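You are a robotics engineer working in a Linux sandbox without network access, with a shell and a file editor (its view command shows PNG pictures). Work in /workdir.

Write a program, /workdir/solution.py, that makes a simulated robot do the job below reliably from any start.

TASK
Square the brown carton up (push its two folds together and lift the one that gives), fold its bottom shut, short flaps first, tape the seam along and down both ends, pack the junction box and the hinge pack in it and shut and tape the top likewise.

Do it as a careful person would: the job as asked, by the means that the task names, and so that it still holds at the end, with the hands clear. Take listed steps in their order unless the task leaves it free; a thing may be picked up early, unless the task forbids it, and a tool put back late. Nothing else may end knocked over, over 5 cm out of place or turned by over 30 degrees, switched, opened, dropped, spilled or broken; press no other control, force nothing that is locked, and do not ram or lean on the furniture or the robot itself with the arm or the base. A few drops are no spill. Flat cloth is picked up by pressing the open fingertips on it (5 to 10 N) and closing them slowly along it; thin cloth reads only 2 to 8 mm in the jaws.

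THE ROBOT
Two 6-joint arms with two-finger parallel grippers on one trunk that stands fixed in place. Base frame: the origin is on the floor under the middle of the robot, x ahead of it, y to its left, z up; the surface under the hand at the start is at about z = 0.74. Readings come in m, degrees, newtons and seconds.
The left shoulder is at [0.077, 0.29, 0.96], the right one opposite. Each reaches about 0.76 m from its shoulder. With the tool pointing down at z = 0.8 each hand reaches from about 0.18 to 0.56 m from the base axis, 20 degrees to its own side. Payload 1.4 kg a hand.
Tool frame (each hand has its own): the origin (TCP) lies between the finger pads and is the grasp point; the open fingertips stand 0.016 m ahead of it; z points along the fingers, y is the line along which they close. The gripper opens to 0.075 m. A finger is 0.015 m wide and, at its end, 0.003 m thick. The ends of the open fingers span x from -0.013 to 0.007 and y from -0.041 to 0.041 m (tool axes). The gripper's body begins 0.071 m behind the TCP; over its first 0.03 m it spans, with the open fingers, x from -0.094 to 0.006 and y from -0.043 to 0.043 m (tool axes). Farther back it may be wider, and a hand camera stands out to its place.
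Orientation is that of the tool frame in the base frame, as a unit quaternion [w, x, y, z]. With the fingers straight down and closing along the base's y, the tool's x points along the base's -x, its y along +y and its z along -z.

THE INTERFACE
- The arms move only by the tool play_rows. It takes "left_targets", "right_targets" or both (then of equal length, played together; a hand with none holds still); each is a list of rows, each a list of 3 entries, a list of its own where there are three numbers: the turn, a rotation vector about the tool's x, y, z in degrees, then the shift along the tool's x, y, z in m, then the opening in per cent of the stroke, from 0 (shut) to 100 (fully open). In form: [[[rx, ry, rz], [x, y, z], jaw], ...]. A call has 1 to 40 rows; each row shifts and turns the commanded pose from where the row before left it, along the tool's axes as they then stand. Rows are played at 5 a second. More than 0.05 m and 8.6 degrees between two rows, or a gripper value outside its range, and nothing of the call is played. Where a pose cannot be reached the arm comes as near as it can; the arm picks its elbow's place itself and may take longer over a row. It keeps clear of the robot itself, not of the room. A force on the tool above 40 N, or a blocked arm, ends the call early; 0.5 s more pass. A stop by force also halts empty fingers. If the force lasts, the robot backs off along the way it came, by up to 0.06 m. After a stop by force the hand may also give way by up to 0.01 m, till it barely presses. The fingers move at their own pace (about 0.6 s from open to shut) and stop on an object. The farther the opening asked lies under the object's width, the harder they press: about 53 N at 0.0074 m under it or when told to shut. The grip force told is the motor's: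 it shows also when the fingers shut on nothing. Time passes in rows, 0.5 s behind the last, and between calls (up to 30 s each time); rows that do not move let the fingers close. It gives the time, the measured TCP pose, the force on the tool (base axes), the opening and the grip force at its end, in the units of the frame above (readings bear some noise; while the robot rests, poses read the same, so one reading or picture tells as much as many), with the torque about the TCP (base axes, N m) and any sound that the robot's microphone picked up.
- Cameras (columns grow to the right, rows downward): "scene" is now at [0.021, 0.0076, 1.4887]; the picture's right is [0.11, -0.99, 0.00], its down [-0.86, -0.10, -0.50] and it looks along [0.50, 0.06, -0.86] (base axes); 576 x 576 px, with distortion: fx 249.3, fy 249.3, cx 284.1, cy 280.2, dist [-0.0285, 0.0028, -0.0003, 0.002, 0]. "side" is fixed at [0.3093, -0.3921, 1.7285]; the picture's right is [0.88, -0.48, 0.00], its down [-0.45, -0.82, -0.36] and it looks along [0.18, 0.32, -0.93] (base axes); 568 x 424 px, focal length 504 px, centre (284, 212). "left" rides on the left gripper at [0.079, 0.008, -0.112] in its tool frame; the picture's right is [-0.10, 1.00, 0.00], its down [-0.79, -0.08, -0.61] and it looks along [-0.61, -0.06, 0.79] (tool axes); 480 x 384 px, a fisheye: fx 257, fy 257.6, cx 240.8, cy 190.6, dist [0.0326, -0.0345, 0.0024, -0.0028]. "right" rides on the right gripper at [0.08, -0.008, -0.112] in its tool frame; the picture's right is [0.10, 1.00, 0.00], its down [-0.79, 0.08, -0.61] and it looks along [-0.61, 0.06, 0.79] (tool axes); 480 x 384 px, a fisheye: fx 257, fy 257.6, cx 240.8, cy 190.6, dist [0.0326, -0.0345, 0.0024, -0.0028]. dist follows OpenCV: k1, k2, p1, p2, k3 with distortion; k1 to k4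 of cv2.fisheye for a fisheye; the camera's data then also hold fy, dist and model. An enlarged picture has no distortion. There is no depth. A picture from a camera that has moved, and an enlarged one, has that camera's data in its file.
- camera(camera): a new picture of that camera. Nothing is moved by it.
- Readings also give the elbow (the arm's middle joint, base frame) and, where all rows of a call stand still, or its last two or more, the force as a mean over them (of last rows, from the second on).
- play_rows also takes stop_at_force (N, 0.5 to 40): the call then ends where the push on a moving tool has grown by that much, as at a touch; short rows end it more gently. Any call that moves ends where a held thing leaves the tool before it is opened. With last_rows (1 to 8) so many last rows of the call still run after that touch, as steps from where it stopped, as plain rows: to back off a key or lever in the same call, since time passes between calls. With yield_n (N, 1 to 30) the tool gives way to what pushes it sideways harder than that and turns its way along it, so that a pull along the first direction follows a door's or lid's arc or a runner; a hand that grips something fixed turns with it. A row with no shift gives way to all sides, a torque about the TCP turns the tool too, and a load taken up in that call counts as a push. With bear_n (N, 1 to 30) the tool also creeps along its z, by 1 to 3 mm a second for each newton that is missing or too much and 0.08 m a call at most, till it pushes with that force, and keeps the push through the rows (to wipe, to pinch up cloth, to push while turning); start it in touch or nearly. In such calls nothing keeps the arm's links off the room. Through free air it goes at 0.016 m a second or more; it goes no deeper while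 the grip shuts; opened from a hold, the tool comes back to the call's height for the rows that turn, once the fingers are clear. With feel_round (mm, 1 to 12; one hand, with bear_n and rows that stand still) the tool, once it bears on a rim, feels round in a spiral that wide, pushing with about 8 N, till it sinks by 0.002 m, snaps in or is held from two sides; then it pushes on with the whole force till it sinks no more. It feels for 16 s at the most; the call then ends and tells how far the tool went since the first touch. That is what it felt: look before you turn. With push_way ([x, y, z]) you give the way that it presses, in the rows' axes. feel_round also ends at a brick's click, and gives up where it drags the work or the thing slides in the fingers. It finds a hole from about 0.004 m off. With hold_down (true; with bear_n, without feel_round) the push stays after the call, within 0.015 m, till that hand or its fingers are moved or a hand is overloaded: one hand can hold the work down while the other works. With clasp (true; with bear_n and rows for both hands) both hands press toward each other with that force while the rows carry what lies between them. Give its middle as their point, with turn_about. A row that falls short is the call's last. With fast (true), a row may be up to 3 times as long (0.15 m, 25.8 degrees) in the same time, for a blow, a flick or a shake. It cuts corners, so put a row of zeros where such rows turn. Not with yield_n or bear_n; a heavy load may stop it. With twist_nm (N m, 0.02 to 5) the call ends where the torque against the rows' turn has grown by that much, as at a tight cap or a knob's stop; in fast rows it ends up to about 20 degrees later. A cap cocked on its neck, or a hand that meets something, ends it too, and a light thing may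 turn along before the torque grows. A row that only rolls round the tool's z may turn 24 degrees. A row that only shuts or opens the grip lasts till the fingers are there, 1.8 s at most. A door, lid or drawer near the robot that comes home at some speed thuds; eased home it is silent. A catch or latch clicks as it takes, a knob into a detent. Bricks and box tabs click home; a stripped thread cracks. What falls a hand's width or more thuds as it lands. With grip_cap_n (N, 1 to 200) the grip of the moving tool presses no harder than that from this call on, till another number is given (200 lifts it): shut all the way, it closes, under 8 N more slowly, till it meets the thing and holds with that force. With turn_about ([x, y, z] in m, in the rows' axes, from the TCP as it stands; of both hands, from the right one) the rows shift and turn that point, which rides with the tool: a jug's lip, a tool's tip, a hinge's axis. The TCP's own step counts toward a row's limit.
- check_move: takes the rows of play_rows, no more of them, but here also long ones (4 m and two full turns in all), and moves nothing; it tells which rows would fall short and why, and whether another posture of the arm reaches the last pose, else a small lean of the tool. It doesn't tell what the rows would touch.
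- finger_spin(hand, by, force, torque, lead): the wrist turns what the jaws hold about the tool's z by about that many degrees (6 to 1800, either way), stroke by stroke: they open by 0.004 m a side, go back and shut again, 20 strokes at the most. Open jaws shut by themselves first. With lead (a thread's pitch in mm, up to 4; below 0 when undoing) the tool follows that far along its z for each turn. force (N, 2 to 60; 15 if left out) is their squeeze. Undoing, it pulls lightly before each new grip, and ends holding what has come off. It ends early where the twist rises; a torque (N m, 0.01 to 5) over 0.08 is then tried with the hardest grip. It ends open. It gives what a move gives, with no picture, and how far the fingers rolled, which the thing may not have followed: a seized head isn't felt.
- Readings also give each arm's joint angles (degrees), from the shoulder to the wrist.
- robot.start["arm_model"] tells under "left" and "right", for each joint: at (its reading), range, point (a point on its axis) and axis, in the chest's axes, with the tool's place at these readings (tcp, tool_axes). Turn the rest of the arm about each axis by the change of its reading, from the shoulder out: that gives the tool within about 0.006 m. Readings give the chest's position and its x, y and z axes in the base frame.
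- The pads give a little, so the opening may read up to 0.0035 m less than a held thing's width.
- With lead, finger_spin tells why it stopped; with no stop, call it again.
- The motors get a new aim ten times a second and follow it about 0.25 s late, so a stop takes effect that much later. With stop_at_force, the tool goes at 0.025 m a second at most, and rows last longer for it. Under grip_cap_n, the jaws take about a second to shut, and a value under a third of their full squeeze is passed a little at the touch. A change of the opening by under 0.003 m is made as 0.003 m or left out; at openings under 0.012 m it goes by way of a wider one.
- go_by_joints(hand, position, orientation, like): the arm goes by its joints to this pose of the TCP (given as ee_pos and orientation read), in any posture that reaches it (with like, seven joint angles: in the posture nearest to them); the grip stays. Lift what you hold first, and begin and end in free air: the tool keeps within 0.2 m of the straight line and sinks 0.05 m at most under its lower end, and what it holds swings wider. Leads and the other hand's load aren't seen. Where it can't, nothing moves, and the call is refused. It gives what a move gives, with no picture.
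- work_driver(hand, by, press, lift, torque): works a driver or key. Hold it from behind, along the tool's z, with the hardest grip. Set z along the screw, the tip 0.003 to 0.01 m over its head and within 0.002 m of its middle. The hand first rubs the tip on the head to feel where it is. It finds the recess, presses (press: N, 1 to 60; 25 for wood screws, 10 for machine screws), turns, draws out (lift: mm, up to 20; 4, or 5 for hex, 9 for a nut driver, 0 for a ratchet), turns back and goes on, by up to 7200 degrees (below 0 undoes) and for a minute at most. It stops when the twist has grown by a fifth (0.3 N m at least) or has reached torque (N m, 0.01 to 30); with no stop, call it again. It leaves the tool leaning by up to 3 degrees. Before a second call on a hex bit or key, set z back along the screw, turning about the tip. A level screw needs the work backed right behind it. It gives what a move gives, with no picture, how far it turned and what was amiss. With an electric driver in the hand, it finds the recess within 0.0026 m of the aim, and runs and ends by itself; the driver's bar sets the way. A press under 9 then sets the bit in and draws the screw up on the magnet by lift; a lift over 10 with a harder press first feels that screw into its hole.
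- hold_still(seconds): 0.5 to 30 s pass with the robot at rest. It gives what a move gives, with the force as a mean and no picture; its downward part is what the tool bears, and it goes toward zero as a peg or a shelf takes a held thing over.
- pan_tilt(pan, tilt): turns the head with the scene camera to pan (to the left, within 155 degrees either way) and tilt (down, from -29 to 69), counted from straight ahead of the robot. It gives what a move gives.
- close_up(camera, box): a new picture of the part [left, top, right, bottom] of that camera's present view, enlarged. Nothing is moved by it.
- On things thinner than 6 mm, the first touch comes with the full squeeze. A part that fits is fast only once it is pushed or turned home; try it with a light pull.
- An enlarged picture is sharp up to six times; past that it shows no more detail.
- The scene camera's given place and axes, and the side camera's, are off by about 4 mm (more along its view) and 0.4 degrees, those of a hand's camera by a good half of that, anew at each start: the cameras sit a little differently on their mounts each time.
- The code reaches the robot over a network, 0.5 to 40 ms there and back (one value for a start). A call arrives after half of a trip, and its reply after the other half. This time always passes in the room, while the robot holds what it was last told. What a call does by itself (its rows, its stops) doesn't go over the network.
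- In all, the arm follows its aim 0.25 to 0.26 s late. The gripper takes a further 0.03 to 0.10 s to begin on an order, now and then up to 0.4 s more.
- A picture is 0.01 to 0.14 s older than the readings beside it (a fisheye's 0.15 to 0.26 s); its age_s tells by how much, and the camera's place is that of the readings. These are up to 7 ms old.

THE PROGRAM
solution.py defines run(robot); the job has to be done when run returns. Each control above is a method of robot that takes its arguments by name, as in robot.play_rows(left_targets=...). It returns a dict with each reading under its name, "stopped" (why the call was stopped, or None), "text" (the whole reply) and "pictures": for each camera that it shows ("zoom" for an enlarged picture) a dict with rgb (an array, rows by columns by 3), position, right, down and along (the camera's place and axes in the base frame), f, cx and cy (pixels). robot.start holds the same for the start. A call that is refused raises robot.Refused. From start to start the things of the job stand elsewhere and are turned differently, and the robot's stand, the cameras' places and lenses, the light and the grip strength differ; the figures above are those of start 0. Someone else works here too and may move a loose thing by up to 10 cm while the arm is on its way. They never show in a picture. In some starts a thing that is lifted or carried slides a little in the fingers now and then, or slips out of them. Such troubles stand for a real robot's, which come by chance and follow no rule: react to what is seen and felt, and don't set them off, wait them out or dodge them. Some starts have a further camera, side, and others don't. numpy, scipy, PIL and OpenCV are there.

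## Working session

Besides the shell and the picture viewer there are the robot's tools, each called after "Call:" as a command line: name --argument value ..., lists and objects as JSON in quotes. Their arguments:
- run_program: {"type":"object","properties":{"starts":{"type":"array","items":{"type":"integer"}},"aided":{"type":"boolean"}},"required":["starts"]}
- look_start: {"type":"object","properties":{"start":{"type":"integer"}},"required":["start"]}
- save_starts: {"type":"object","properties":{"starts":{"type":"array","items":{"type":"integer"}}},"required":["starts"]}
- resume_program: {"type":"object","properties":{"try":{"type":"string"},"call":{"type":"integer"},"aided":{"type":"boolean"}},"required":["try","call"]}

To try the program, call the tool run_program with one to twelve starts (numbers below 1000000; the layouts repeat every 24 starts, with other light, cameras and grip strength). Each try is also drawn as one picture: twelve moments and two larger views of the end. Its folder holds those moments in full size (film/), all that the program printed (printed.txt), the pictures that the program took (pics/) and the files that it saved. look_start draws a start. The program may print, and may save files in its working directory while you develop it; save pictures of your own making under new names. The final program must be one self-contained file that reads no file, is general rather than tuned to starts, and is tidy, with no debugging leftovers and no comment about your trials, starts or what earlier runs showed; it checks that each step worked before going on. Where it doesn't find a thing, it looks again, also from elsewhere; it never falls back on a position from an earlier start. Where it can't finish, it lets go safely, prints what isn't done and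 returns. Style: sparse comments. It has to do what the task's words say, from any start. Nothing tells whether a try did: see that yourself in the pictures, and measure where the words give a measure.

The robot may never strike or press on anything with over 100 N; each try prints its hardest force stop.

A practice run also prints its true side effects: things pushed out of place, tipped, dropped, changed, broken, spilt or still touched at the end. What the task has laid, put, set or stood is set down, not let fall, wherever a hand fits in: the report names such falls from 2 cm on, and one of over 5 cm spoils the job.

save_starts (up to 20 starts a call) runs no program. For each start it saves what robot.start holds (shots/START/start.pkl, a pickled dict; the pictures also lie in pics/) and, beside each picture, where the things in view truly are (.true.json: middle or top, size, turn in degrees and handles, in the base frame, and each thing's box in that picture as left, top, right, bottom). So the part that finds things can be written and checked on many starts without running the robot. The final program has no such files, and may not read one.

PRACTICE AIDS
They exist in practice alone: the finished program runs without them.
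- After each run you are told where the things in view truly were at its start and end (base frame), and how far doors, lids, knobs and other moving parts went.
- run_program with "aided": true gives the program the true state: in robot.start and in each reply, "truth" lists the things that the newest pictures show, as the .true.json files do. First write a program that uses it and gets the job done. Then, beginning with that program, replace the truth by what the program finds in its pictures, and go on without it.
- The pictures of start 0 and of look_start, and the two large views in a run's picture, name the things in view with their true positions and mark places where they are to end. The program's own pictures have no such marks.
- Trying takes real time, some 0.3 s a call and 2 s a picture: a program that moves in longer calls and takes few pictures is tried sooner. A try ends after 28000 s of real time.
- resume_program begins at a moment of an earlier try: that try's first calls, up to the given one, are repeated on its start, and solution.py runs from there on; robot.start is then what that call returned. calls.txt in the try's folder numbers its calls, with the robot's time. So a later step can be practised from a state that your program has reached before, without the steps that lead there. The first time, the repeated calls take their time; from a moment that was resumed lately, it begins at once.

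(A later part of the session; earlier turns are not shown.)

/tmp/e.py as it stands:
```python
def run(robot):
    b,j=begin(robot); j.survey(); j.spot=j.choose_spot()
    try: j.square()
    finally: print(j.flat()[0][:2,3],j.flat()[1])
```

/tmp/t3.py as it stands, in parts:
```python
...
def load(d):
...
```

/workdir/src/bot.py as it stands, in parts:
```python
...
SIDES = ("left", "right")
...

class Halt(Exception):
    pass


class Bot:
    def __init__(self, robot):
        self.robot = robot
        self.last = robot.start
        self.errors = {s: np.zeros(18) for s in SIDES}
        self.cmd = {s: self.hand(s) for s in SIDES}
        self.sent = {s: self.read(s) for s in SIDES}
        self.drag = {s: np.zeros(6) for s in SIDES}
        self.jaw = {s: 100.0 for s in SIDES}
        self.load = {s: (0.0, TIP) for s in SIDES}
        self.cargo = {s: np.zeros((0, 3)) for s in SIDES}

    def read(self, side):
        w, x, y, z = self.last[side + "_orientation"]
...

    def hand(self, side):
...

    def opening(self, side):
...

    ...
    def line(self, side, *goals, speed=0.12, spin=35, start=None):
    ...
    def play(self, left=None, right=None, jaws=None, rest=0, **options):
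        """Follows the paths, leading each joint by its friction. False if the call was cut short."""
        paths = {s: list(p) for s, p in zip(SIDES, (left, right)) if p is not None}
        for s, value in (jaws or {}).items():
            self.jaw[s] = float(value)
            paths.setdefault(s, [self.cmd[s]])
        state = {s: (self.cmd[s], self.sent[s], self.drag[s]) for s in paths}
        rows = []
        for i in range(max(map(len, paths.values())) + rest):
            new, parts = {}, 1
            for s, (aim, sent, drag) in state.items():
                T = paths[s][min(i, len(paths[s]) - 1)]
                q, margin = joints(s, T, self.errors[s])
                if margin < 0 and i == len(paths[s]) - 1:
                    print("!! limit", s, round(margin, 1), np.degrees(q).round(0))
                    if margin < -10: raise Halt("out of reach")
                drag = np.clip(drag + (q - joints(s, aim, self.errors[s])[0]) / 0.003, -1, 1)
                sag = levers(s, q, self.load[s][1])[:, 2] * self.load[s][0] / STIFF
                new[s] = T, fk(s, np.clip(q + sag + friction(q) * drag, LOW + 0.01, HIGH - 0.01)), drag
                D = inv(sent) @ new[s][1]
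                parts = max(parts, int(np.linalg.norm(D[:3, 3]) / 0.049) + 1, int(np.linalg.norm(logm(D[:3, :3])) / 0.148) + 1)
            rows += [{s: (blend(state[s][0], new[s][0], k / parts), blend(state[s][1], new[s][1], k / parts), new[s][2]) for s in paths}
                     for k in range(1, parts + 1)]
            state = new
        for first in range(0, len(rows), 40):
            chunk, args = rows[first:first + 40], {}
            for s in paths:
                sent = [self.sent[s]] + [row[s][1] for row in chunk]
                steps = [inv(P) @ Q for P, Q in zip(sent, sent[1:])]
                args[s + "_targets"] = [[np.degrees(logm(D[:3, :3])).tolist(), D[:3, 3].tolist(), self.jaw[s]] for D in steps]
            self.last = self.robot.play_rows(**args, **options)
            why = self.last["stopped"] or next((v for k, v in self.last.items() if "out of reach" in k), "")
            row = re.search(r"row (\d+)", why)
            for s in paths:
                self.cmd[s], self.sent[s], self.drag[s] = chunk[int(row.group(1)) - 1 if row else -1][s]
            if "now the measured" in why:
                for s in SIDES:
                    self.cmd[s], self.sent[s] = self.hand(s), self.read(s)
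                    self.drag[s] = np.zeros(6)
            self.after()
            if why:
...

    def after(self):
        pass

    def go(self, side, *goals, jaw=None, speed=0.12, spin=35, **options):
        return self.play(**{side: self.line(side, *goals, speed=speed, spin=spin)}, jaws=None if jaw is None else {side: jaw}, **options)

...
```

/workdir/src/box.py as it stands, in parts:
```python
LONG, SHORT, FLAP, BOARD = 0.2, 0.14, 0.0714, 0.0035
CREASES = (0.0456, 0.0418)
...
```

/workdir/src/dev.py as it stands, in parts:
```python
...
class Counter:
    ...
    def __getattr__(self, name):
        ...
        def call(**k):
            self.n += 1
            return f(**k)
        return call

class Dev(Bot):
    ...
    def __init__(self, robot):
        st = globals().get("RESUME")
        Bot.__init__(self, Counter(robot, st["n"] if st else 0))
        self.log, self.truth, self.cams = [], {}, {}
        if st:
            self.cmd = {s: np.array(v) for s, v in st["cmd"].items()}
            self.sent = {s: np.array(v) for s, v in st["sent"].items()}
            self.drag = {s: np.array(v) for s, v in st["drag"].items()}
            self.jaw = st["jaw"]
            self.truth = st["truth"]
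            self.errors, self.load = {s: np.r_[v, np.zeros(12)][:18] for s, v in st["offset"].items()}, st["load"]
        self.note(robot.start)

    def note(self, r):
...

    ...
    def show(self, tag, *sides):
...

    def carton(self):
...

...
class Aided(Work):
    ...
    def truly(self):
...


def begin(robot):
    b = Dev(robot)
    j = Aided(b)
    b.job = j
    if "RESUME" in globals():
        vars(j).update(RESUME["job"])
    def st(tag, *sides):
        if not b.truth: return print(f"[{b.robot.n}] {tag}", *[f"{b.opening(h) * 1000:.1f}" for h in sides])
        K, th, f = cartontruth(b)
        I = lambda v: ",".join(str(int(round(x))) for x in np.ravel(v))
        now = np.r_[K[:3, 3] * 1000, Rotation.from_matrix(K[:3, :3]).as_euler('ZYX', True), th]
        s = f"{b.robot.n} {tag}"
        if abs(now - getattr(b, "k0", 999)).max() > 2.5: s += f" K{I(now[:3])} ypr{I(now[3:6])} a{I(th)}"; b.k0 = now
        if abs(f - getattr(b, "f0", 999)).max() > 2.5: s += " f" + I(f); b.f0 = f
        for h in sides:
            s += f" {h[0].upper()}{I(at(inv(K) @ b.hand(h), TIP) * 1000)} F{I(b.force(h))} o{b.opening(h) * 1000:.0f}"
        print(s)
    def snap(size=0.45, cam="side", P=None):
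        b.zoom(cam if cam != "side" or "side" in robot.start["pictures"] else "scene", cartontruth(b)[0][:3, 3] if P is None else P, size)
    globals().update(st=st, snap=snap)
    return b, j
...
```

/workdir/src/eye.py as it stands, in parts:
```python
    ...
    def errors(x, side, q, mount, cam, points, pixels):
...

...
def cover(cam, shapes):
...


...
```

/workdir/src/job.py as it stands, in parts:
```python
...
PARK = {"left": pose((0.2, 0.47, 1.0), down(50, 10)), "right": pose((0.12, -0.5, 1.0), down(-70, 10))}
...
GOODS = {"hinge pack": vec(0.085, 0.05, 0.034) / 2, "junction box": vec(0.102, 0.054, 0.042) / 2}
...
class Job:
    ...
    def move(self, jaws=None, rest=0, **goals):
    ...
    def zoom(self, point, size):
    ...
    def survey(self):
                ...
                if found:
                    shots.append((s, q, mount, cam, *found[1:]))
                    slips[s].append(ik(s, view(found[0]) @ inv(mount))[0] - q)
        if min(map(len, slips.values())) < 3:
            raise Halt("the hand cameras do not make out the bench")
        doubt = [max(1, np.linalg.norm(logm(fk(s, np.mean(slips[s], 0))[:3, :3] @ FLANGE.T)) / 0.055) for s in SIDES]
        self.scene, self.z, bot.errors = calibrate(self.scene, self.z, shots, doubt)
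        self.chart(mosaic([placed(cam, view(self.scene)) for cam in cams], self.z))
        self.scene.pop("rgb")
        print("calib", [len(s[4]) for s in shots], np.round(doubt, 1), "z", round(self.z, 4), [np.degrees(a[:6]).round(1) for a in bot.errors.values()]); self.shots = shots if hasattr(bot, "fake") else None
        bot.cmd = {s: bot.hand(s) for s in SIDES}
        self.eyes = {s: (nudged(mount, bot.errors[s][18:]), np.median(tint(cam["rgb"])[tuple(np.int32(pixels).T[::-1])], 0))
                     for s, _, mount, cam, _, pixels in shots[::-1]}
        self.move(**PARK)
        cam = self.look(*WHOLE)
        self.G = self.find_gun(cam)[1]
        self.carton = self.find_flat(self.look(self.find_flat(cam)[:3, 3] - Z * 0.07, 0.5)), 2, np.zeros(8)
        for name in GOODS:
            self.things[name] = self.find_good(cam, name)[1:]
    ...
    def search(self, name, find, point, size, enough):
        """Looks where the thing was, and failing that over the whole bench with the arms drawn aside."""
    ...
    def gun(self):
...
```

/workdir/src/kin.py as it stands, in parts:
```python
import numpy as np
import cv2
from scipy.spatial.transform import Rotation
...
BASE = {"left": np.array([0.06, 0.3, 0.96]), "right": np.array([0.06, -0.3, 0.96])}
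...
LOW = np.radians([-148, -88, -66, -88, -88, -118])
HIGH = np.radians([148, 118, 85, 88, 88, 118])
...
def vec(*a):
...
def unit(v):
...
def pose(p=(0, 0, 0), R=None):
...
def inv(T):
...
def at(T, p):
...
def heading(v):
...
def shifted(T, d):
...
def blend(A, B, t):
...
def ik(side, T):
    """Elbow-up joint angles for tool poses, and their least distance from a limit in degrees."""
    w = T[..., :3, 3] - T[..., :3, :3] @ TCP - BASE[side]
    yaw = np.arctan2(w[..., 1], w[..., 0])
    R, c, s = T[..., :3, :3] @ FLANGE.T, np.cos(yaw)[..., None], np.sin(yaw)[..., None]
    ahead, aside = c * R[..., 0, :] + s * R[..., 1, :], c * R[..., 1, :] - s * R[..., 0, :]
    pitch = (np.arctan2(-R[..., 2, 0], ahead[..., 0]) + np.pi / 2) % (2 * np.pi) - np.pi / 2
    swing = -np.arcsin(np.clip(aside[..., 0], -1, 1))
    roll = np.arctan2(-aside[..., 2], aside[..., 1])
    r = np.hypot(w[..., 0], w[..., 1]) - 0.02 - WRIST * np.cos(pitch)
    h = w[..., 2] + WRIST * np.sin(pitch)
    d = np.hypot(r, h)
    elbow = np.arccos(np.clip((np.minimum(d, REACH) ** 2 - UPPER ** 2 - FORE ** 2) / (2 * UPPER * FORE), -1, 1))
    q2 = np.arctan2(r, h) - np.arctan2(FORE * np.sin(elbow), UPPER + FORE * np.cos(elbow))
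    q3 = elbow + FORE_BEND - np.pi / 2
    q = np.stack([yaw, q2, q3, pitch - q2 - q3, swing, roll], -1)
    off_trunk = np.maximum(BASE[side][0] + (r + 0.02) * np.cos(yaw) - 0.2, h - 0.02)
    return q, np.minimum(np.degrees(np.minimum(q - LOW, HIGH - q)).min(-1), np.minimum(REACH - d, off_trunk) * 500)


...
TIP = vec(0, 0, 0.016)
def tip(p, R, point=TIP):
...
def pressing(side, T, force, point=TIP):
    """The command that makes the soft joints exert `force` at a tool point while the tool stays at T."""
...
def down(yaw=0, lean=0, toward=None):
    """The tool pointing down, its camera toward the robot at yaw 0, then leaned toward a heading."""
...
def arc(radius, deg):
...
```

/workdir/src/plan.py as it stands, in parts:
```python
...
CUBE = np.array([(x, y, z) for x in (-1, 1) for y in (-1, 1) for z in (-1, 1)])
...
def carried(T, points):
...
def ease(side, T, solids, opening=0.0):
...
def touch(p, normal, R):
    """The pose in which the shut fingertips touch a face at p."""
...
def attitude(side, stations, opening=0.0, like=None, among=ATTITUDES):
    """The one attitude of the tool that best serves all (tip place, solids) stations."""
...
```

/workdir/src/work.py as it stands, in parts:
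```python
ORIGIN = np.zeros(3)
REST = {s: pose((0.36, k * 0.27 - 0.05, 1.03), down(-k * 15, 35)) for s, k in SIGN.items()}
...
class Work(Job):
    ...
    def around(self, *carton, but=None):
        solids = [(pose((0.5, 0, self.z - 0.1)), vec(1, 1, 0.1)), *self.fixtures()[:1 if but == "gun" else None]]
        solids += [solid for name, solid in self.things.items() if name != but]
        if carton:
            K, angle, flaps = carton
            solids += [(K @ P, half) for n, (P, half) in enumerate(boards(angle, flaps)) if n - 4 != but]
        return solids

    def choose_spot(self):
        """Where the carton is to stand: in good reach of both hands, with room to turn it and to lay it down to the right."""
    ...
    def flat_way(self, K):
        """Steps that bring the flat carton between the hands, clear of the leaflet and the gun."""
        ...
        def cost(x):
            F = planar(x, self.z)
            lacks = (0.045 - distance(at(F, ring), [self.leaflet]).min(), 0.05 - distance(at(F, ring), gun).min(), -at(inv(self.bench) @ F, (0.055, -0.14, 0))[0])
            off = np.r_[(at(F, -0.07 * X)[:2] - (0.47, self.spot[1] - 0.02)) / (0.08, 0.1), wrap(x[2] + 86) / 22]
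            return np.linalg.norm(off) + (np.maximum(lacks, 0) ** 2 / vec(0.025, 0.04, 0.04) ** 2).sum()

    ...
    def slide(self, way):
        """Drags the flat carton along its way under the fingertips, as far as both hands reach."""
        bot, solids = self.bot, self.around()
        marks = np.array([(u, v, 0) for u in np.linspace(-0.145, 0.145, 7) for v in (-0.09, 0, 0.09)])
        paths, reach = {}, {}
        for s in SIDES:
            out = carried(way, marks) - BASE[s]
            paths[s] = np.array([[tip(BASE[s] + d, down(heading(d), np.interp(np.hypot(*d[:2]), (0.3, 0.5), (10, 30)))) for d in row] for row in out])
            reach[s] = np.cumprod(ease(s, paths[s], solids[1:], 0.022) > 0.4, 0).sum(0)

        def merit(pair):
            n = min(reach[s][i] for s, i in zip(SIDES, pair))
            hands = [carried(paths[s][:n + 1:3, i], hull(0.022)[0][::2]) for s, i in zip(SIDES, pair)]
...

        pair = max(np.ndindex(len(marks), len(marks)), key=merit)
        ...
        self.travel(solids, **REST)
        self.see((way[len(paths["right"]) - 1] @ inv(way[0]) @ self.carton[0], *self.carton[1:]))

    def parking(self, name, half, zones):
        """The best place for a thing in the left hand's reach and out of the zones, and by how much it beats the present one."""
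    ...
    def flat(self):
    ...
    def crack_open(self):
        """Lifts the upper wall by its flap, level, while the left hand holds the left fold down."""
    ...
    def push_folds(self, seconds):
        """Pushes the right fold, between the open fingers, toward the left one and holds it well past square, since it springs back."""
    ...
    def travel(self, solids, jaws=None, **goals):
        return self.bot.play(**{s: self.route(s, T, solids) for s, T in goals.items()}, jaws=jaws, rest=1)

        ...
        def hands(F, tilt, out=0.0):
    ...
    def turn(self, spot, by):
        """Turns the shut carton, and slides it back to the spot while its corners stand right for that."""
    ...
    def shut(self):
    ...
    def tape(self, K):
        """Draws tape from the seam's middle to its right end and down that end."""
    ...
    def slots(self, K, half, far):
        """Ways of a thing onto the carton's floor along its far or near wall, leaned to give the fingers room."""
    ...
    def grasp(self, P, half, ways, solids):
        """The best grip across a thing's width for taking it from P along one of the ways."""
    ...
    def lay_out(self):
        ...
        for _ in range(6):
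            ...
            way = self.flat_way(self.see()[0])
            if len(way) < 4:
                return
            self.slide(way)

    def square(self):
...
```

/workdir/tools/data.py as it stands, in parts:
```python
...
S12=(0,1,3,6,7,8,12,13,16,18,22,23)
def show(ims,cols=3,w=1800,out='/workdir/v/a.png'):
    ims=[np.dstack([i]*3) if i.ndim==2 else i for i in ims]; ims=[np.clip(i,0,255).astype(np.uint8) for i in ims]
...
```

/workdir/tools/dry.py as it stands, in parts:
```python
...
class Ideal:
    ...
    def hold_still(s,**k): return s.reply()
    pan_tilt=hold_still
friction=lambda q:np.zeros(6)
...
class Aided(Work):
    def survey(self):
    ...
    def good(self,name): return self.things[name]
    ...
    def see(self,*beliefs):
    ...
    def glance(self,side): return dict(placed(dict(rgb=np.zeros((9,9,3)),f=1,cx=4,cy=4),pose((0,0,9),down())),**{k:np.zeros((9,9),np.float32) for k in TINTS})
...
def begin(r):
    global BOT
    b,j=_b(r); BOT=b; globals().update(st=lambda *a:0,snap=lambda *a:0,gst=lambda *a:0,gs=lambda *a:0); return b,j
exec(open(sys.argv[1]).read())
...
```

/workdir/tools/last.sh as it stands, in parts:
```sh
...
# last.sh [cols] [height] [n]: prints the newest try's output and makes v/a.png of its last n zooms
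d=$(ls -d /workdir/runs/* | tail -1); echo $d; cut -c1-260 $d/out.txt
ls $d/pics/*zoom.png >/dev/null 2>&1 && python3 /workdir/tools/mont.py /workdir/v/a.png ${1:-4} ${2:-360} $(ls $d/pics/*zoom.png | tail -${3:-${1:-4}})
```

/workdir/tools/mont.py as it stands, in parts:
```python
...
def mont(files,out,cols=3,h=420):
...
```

```bash
cd /workdir && cp -r src src_bak_102 && python3 - <<'E'
import re
w=open('src/work.py').read()
head,body=w.split('class Work(Job):\n')
M={}
for m in re.split(r'\n(?=    def )',body):
    n=re.match(r'    def (\w+)',m)
    if n: M[n.group(1)]=m.rstrip()+'\n'
def cls(name,base,doc,names,pre=''):
    return '\n\n'+pre+f'class {name}({base}):\n    """{doc}"""\n\n'+'\n'.join(M[n] for n in names)
F=lambda n:re.search(r'def '+n+r'\(.*?\n\n\n',head,re.S).group(0)
L=lambda n:re.search(r'^'+n+r'.*\n',head,re.M).group(0)
open('src/move.py','w').write(cls('Mover','Job','Moves the hands clear of what is known to stand on the bench.',['fixtures','around','route','travel','stand_back'],L('ORIGIN')+L('REST')+L('GUN_PARTS')+'TRUNK = pose(Z * 0.7), vec(0.155, 0.33, 0.22)\n\n\n'))
open('src/goods.py','w').write(cls('Packer','Mover','Handles the things that go into the carton.',['parking','draw','slots','grasp','carry','park','pack']))
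open('src/square.py','w').write(cls('Squarer','Packer','Opens the flat carton.',['flat','flat_way','slide','zones','lay_out','take_flap','crack_open','push_folds','square']))
open('src/turn.py','w').write(cls('Turner','Squarer','Stands the carton up, turns it and lays it down.',['stand','stroke','centre','turn','topple'],L('CORNERED')+'\n\n'))
open('src/shut.py','w').write(cls('Closer','Turner','Shuts the upper end of the standing carton.',['fold','nip','pinch','roll','lid_hold','straddle','press','shut'],L('ENDS')+L('ROLLED')+'\n\n'+F('bent')+F('rim')+F('astride')))
open('src/tape.py','w').write(cls('Taper','Closer','Works the tape gun.',['gun_way','take_gun','lay_gun','tape'],L('NOSE')+L('FLEX')+'\n\n'+F('reared')))
open('src/work.py','w').write(cls('Work','Taper','The steps of the job.',['choose_spot']))
E
grep -n "work" tools/mk.py tools/lib.py | grep -v workdir; grep -n '"work"\|'"'work'" tools/*.py | cut -c1-200
cat > tools/put.py <<'E'
"""put.py file < methods: replaces methods or functions of the same name, else appends them; '-name' lines delete"""
import sys,re
f=f'/workdir/src/{sys.argv[1]}.py'; s=open(f).read().rstrip()+'\n'; t=sys.stdin.read()
def span(ind,name): return re.search(rf'^{ind}def {name}\(.*\n(?:(?:{ind}    .*)?\n)*',s,re.M)
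for name in re.findall(r'^-(\w+)$',t,re.M):
    m=span('    ',name) or span('',name); s=s[:m.start()]+s[m.end():]
t=re.sub(r'^-\w+\n','',t,flags=re.M); i=0
while (m:=re.compile(r'^( {4}|)def (\w+)\(.*\n(?:(?:\1    .*)?\n)*',re.M).search(t,i)):
    i=m.end(); ind=m.group(1); new=m.group(0).rstrip()+'\n'+'\n'*(1 if ind else 2); old=span(ind,m.group(2))
    if old: s=s[:old.start()]+new+s[old.end():]
    elif ind or '\nclass ' not in s: s=s.rstrip()+'\n'+'\n'*(1 if ind else 2)+new
    else: k=s.rindex('\nclass ')+1; s=s[:k]+new+s[k:]
open(f,'w').write(s.rstrip()+'\n')
E
cat > tools/sub.py <<'E'
def sub(f,*pairs):
    p=f'/workdir/src/{f}.py' if '/' not in f else f; s=open(p).read()
    for a,b in zip(pairs[::2],pairs[1::2]):
        if s.count(a)!=1: print('!!',f,s.count(a),a[:70])
        s=s.replace(a,b)
    open(p,'w').write(s)
E
cat tools/mk.py tools/lib.py
```

```text
tools/lib.py:1:exec(''.join(open(f'/workdir/src/{n}.py').read() for n in ('kin','eye','box','plan','bot','job','work','dev')))
tools/mk.py:4:src=''.join(open(f'/workdir/src/{n}.py').read() for n in ('kin','eye','box','plan','bot','job','work','dev'))
#!/usr/bin/env python3
"""mk.py exp.py [run_dir call]: builds solution.py for an experiment"""
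import sys,pickle,glob
src=''.join(open(f'/workdir/src/{n}.py').read() for n in ('kin','eye','box','plan','bot','job','work','dev'))
if len(sys.argv)>2:
    d=sorted(glob.glob(f'/workdir/runs/{sys.argv[2]}*'))[0]
    log=pickle.load(open(d+'/log.pkl','rb')); n=int(sys.argv[3])
    e=dict([l for l in log if l['n']<=n][-1],n=n,r=None)
    src+='\nRESUME=pickle.loads(%r)\n'%pickle.dumps(e)
open('/workdir/solution.py','w').write(src+open(sys.argv[1]).read()+'\nrun=quiet(run)\n')
exec(''.join(open(f'/workdir/src/{n}.py').read() for n in ('kin','eye','box','plan','bot','job','work','dev')))
```

```bash
cd /workdir && sed -i "s/'job','work','dev'/'job','move','goods','square','turn','shut','tape','work','dev'/" tools/mk.py tools/lib.py && python3 - <<'E'
exec(open('tools/sub.py').read())
sub('kin','import numpy as np\n','import re\nfrom contextlib import contextmanager, suppress\n\nimport numpy as np\n',
 'AMID = ','SLIP = {side: np.zeros(6) for side in BASE}\nAMID = ','np.minimum(q - LOW, HIGH - q)','np.minimum(q - SLIP[side] - LOW, HIGH + SLIP[side] - q)')
sub('bot','import re\n','','class Halt(Exception):\n    pass\n','class Halt(Exception):\n    """The job cannot go on."""\n\n\nclass Stopped(Halt):\n    """A move was cut short."""\n',
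 ' False if the call was cut short.','','raise Halt("out of reach")','raise Stopped("out of reach")',
 '        self.cargo = {s: np.zeros((0, 3)) for s in SIDES}\n','        self.cargo = {s: np.zeros((0, 3)) for s in SIDES}\n        self.rips = 0\n')
s=open('src/bot.py').read()
a=s.index('            row = re.search'); b=s.index('    def after')
s=s[:a]+'''            self.rips += len(re.findall(r"\\brip", self.last["text"]))
            for s in paths:
                self.cmd[s], self.sent[s], self.drag[s] = chunk[-1][s]
            self.after()
            if why:
                print("!! stopped", why[:90])
                for s in SIDES:
                    self.reaim(s)
                raise Stopped(why)

    def reaim(self, side):
        """A stop leaves the arm's aim unknown; this makes it the measured pose."""
        self.cmd[side], self.sent[side], self.drag[side] = self.hand(side), self.read(side), np.zeros(6)
        position, orientation, like = (list(map(float, self.last[side + key])) for key in ("_ee_pos", "_orientation", "_joint angles"))
        with suppress(self.robot.Refused):
            self.last = self.robot.go_by_joints(hand=side, position=position, orientation=orientation, like=like); self.after()

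'''+s[b:]
s=s.replace('        return self.play(','        self.play(')
open('src/bot.py','w').write(s)
sub('job','        return self.bot.play(','        self.bot.play(','        self.scene.pop("rgb")\n','        self.scene.pop("rgb")\n        SLIP.update({s: arm[:6] for s, arm in bot.errors.items()})\n')
sub('dev','        self.note(robot.start)\n','        self.note(robot.start); SLIP.update({s: a[:6] for s, a in self.errors.items()})\n',
 '            self.n += 1\n','            self.n += 1\n            if self.n > globals().get("CAP", 1300): raise RuntimeError("cap")\n')
sub('move','        return self.bot.play(','        self.bot.play(','vec(1, 1, 0.1)), *self','vec(1, 1, 0.1)), TRUNK, *self')
E
python3 tools/put.py move <<'E'
def tries(count, trouble):
    """Counts the tries at a step and halts the job when they are used up."""
    yield from range(count)
    raise Halt(trouble)


    def rest(self):
        self.travel(self.around(*self.carton), **REST)

    def recover(self):
        """Lets go of the card and draws both hands back."""
        bot = self.bot
        for s in SIDES:
            with suppress(Stopped):
                bot.load[s], bot.cargo[s] = (0.0, TIP), np.zeros((0, 3))
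                bot.go(s, bot.hand(s))
                if not bot.jaw[s] and bot.opening(s) > 0.001:
                    bot.grip(s, min(100, bot.opening(s) / 0.00075 + 25))
                bot.go(s, shifted(bot.hand(s) @ pose(-Z * 0.025), Z * 0.035), speed=0.06)
        with suppress(Stopped):
            self.rest()

    def guarded(self):
        try:
            yield
        except Stopped as why:
            print("!! recover", str(why)[:30])
            self.recover()
E
sed -i 's/^    def guarded/    @contextmanager\n    def guarded/' src/move.py
python3 tools/put.py goods <<'E'
    def draw(self, name):
        """Draws a far thing nearer under the pad of the upper finger."""
        bot, (P, half), solids, options = self.bot, self.things[name], self.around(*self.carton, but=name), []
        for s in SIDES:
            back = unit((BASE[s] - P[:3, 3]) * (1, 1, 0))
            pull = unit(unit((BASE["left"] - P[:3, 3]) * (1, 1, 0)) + 0.3 * back)
            for lean in (30, 40, 50, 60):
                gap = min(0.045, (2 * half[2] - 0.009) / arc(1, lean)[1])
                p = P[:3, 3] + Z * half[2] + back * max(0, min(half[:2] / (abs(back @ P[:3, :2]) + 1e-9)) + 0.004 - arc(gap, lean)[0])
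                for flip in (1, -1):
                    pad = vec(0, -flip * gap / 2, 0.016)
                    ends = np.array([tip(p + d, down(heading(-back) + flip * 90, lean, heading(-back)), pad) for d in (Z * 0.035, ORIGIN, pull * 0.09)])
                    options.append((min(ease(s, ends, solids[1:], gap).min(), 0.8) - lean / 300, s, pad, pull, ends))
        score, s, pad, pull, (over, on, end) = max(options, key=lambda option: option[0]); print("draw", s, round(score, 2), pad, on[:3, 2].round(2))
        self.travel(solids + [(P, half)], {s: abs(pad[1]) / 0.000375}, **{**REST, s: over})
        bot.go(s, shifted(on, -Z * 0.003), pressing(s, on, -Z * 4, pad), speed=0.05, rest=1); gt(name, s, pad)
        for t in (0.25, 0.5, 0.75, 1):
            bot.go(s, pressing(s, blend(on, end, t), pull * 2 - Z * 4, pad), speed=0.05); gt(name, s, pad)
        bot.go(s, bot.hand(s), shifted(bot.hand(s), Z * 0.06))
        self.things[name] = shifted(P, pull * 0.08), half

    def set_down(self, grip, way, solids):
        bot = self.bot
        bot.go("left", shifted(bot.hand("left"), Z * 0.035))
        self.travel(solids, left=way[0] @ grip)
        bot.go("left", *[Q @ grip for Q in way[1:-1]], speed=0.08)
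        bot.go("left", way[-1] @ grip, speed=0.03); st("down", "left")
        if bot.opening("left") < 0.02:
            raise Stopped("the thing has left the hand")
        bot.load["left"], bot.cargo["left"] = (0.0, TIP), np.zeros((0, 3))
        bot.grip("left", min(100, (bot.opening("left") + 0.009) / 0.00075))
        bot.go("left", bot.cmd["left"] @ pose(-Z * 0.03), speed=0.04)
        bot.go("left", *[Q @ grip @ pose(-Z * 0.015) for Q in way[-3::-1]])

    def carry(self, name, ways):
        """Takes a thing along one of the ways with the left hand and sets it down. False if no grip serves."""
        bot, (P, half), solids = self.bot, self.things[name], self.around(*self.carton, but=name)
        score, P, grip, way = self.grasp(P, half, ways, solids)
        if score < 0.2:
            return False
        self.travel(solids + [(P, half)], dict(left=100), right=REST["right"], left=shifted(P, Z * 0.05) @ grip)
        cam = self.glance("left")
        if cv2.mean(cam["wood"], cover(cam, [at(P, CUBE[1::2] * half)]))[0] > 0.35:
            raise Stopped("the thing has been moved")
        bot.go("left", P @ grip, speed=0.07)
        bot.grip("left", 0, grip_cap_n=18); st("taken", "left")
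        if abs(bot.opening("left") - 2 * half[1]) > 0.008:
            raise Stopped("the grip has missed")
        bot.load["left"], bot.cargo["left"] = (1.3, inv(grip)[:3, 3]), at(inv(grip), CUBE * half)
        try:
            self.set_down(grip, way, solids)
        except Stopped:
            if not bot.jaw["left"] and bot.opening("left") > 0.02:
                self.set_down(grip, lowered(P), solids)
            raise
        self.things[name] = way[-1], half
        return True

    def park(self, name, zones, anyway=False):
        for _ in range(6):
            self.travel(self.around(*self.carton), left=PARK["left"], right=REST["right"])
            P, half = self.good(name)
            Q, gain = self.parking(name, half, zones)
            if gain < 0.015 and not anyway:
                return
            with self.guarded():
                if self.carry(name, [lowered(Q)]):
                    anyway = False
                else:
                    self.draw(name)

    def pack(self, name, far):
        for _ in tries(6, f"the {name} does not go into the carton"):
            self.travel(self.around(*self.carton), left=PARK["left"])
            K = self.see()[0]
            with self.guarded():
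                if self.carry(name, self.slots(K, self.good(name)[1], far)):
                    del self.things[name]; gt(name)
                    return
                self.park(name, [(K, vec(0.15, 0.1, 0.12))], anyway=True)

def lowered(P):
    return [shifted(P, Z * h) for h in (0.04, 0.012, 0)]
E
python3 tools/put.py square <<'E'
    def lay_out(self):
        """Clears the goods away and brings the flat carton between the hands."""
        for n in range(4):
            zones = self.zones(self.flat_way(self.carton[0]))
            for name in sorted(GOODS, key=lambda name: self.things[name][0][0, 3]):
                if self.parking(name, self.things[name][1], zones)[1] > (0.04 if n else 0.015):
                    self.park(name, zones)
            way = self.flat_way(self.see()[0])
            if len(way) < 4:
                return
            with self.guarded():
                self.slide(way)
            self.see()

    def take_flap(self, height):
        """The upper long flap juts over the lower short one: a finger feels for the bench, rubs the flap's edge up, and the hand shuts on it."""
        bot, solids = self.bot, self.around(*self.carton)
        C, yaw, *_ = self.flat()
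        pad = vec(0, 0.0375, 0.016)
        finger = lambda v, h, lean: tip(at(C, (0.125, v, h)), down(yaw + 180, lean, yaw + 90), pad)
        lean = max(range(44, 18, -3), key=lambda lean: min(4, *(ik("right", finger(v, 0, lean))[1] for v in (-0.13, -0.1))))
        felt = lambda: at(inv(C) @ bot.hand("right"), pad)[2]
        L, _ = attitude("left", [(at(C, (0.085, 0.025, h)), solids + body(finger(-0.1, 0.02, lean))) for h in (0.05, 0.016)], like=down(-60, 45))
        hold = lambda h: touch(at(C, (0.085, 0.025, h)), Z, L)
        self.travel(solids, dict(left=0, right=100), left=hold(0.04), right=finger(-0.126, 0.03, lean))
        bot.play(left=bot.line("left", hold(0.01), pressing("left", hold(0.01), -Z * 12), speed=0.08))
        for h in (-0.004, -0.008, -0.012):
            bot.go("right", finger(-0.126, h, lean), speed=0.025, rest=1); st(f"table {lean} {felt() * 1000:.1f}", *SIDES)
            if bot.force("right")[2] > 6:
                break
        height += felt() + 0.00012 * bot.force("right")[2]
        bot.go("right", finger(-0.133, height + 0.008, lean), finger(-0.126, height, lean), speed=0.04)
        aim = finger(-0.115, height, lean)
        up = -aim[:3, 1]
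        for force in (0, 1, 2, 3):
            bot.go("right", pressing("right", aim, up * force, pad), speed=0.04); st(f"hook {at(inv(C) @ bot.hand('right'), pad)[1] * 1000:.0f} {(felt() - height) * 1000:.1f}", "right")
            aim = aim @ pose(Z * np.clip(0.8 * (felt() - height), -0.003, 0.0015))
        v, h = arc(FLAP, 56 - lean)
        aim = shifted(aim, C[:3, 1] * (FLAP - v) + Z * h)
        bot.go("right", pressing("right", aim, up * 4.5, pad), speed=0.03); st("rubbed", "right")
        bot.go("right", pressing("right", aim @ pose(Y * at(inv(aim) @ C, (0, -CREASES[0], 0))), up * 5), jaw=0, speed=0.03, rest=3, grip_cap_n=50); st("pinch", "right")
        bot.go("left", hold(0.01), hold(0.05))

    def square(self):
        def check(angle):
            K, before, flaps = self.carton
            self.carton = K @ pose(X * (arc(SHORT / 2, angle)[0] - arc(SHORT / 2, before)[0])), angle, flaps
            self.rest()
            return self.see(self.carton, (K, before, flaps))[1]

        height = 0.003
        for n in tries(10, "the carton does not square up"):
            with self.guarded():
                if self.see()[1] > 10:
                    self.push_folds(6 + n // 2)
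                    if check(88) > 86:
                        return
                    continue
                self.lay_out()
                self.take_flap(height)
                caught = self.bot.opening("right")
                if not 0.001 < caught < 0.0055:
                    height = np.clip(height + np.sign(caught - 0.003) * 0.0015, 0, 0.006)
                    raise Stopped("the flap is not in the hand")
                self.crack_open()
                self.carton[2][2] = -15
                check(25)
E
python3 - <<'E'
exec(open('/workdir/tools/sub.py').read())
sub('square','-at(inv(self.bench) @ F, (0.055, -0.14, 0))[0])','-at(inv(self.bench) @ F, (0.055, -0.15, 0))[0])','vec(0.025, 0.04, 0.04)','vec(0.025, 0.04, 0.02)',
 'np.cumprod(ease(s, paths[s], solids[1:], 0.022) > 0.4, 0)','np.cumprod((ease(s, paths[s], solids[1:], 0.022) > 0.4) & (carried(inv(self.bench) @ way, marks)[..., 0] > 0.025), 0)',
 'for v in (-0.09, 0, 0.09)','for v in (-0.09, -0.03, 0.03, 0.09)',
 '        self.see((way[len(paths["right"]) - 1] @ inv(way[0]) @ self.carton[0], *self.carton[1:]))','        self.carton = way[len(paths["right"]) - 1] @ inv(way[0]) @ self.carton[0], *self.carton[1:]',
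 'if len(way) < 4:','if len(way) < 4 and at(inv(self.bench) @ way[0], (0.055, -0.138, 0))[0] > 0 or len(way) < 2:')
sub('dev','    globals().update(st=st, snap=snap)','''    def gt(name, s=None, pad=None):
        if name not in b.truth: return
        t = b.truth[name]; I = lambda v: ",".join(str(int(round(x))) for x in np.ravel(v))
        print(b.robot.n, name, I(vec(*t["centre"]) * 1000) if s else I(at(inv(j.truly()[0]), t["centre"]) * 1000), t["yaw"], t["tilt"], *(["pad", I((at(b.hand(s), pad) - t["centre"]) * 1000), "F", I(b.force(s))] if s else []), "" if name in b.fresh else "stale")
    globals().update(st=st, snap=snap, gt=gt)''')
sub('/workdir/tools/dry.py','gs=lambda *a:0','gs=lambda *a:0,gt=lambda *a:0')
E
cat > exp/e57.py <<'E'

CAP=260
def run(robot):
    b,j=begin(robot)
    try:
        j.survey()
        j.spot=j.choose_spot(); print("spot",j.spot)
        j.square()
        for k in range(2):
            j.move(**PARK); j.move(**REST); b.show("resync","right")
            b.go("right",shifted(REST["right"],X*0.1)); b.reaim("right")
    except Halt as e: print('HALT',e)
E
cat > tools/sum.py <<'E'
#!/usr/bin/env python3
"""sum.py [pattern] [n] [run]: last n filtered lines of each start of the newest run, and v/a.png of each start's last zoom"""
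import sys,glob,re,subprocess
pat=sys.argv[1] if len(sys.argv)>1 else '!!|HALT|Error'
n=int(sys.argv[2]) if len(sys.argv)>2 else 10
run=sys.argv[3] if len(sys.argv)>3 else sorted(glob.glob('/workdir/runs/*'))[-1].split('/')[-1][:3]
last=[]
for d in sorted(glob.glob(f'/workdir/runs/{run}*')):
    L=[re.sub(r'\[ ','[',re.sub(' +',' ',l.strip()))[:90] for l in open(d+'/out.txt') if re.search(pat,l)]
    print('##',d.split('/')[-1],f'({len(L)})',' | '.join(L[-n:]))
    last+=sorted(glob.glob(d+'/pics/*zoom.png'),key=lambda f:int(f.split('/')[-1].split('_')[0]))[-1:]
subprocess.run(['python3','/workdir/tools/mont.py','/workdir/v/a.png',str(min(6,len(last))),'280',*last])
E
python3 tools/dry.py exp/e57.py 3 16 18 2>&1 | cut -c1-700; python3 tools/mk.py exp/e57.py
```

```text
3 0s cpu 0: spot [ 0.475 -0.04 0.733] | Traceback (most recent call last): | File "/workdir/tools/dry.py", line 53, in <module> | try: run(R) | ~~~^^^ | File "<string>", line 8, in run | File "<string>", line 1137, in square | AttributeError: 'Aided' object has no attribute 'guarded' | | 
16 0s cpu 0: spot [ 0.515 -0.07 0.741] | Traceback (most recent call last): | File "/workdir/tools/dry.py", line 53, in <module> | try: run(R) | ~~~^^^ | File "<string>", line 8, in run | File "<string>", line 1137, in square | AttributeError: 'Aided' object has no attribute 'guarded' | | 
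18 0s cpu 0: spot [0.385 0. 0.74 ] | Traceback (most recent call last): | File "/workdir/tools/dry.py", line 53, in <module> | try: run(R) | ~~~^^^ | File "<string>", line 8, in run | File "<string>", line 1137, in square | AttributeError: 'Aided' object has no attribute 'guarded' | | 
```

```bash
cd /workdir && python3 - <<'E'
s=open('src/move.py').read()
a=s.index('    def rest(self)'); b=s.index('class Mover')
s=s[:a]+s[b:].rstrip()+'\n\n'+s[a:b].rstrip()+'\n'
open('src/move.py','w').write(s)
exec(open('/workdir/tools/sub.py').read())
sub('/workdir/tools/dry.py','    pan_tilt=hold_still','    pan_tilt=go_by_joints=hold_still')
E
sed 's/for k in range(2)/for k in range(0)/' exp/e57.py > /tmp/e.py; python3 tools/dry.py /tmp/e.py 3 16 18 2>&1 | cut -c1-700; python3 tools/mk.py exp/e57.py
```

```text
3 127s cpu 2: spot [ 0.475 -0.04 0.733] | grasp 1.08 0 (0, 6, 0) | grasp 0.08 0 (0, 54, 0) | draw left 0.7 [0. 0.0225 0.016 ] [ 0.48 -0.13 -0.87] | grasp 0.97 0 (0, 30, 0) | slide 9 {'left': ([-0.14, -0.09], 9), 'right': ([0.0, 0.09], 9)} | HANDS 28 ['take_flap'] | HANDS 26 ['take_flap'] | HANDS 24 ['take_flap'] | HANDS 25 ['take_flap'] | HANDS 18 ['take_flap'] | HANDS 18 ['take_flap'] | HANDS 18 ['take_flap'] | HANDS 18 ['take_flap'] | HANDS 22 ['take_flap'] | 
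16 145s cpu 2: spot [ 0.515 -0.07 0.741] | grasp 1.13 0 (0, 42, 0) | grasp -0.78 0 (-0.024, 60, 0) | draw left 0.63 [ 0. -0.0163 0.016 ] [ 0.68 -0.36 -0.64] | grasp 0.11 0 (0, 54, 0) | draw left 0.7 [ 0. -0.0225 0.016 ] [ 0.44 -0.23 -0.87] | grasp 0.67 0 (0, 30, 0) | slide 20 {'right': ([0.0, -0.03], 20)} | HANDS 22 ['take_flap'] | 
18 107s cpu 2: spot [0.385 0. 0.74 ] | grasp 1.0 0 (0, 0, 0) | grasp 1.05 0 (0, 18, 0) | slide 9 {'left': ([-0.14, -0.03], 9), 'right': ([0.05, 0.09], 9)} | 
```

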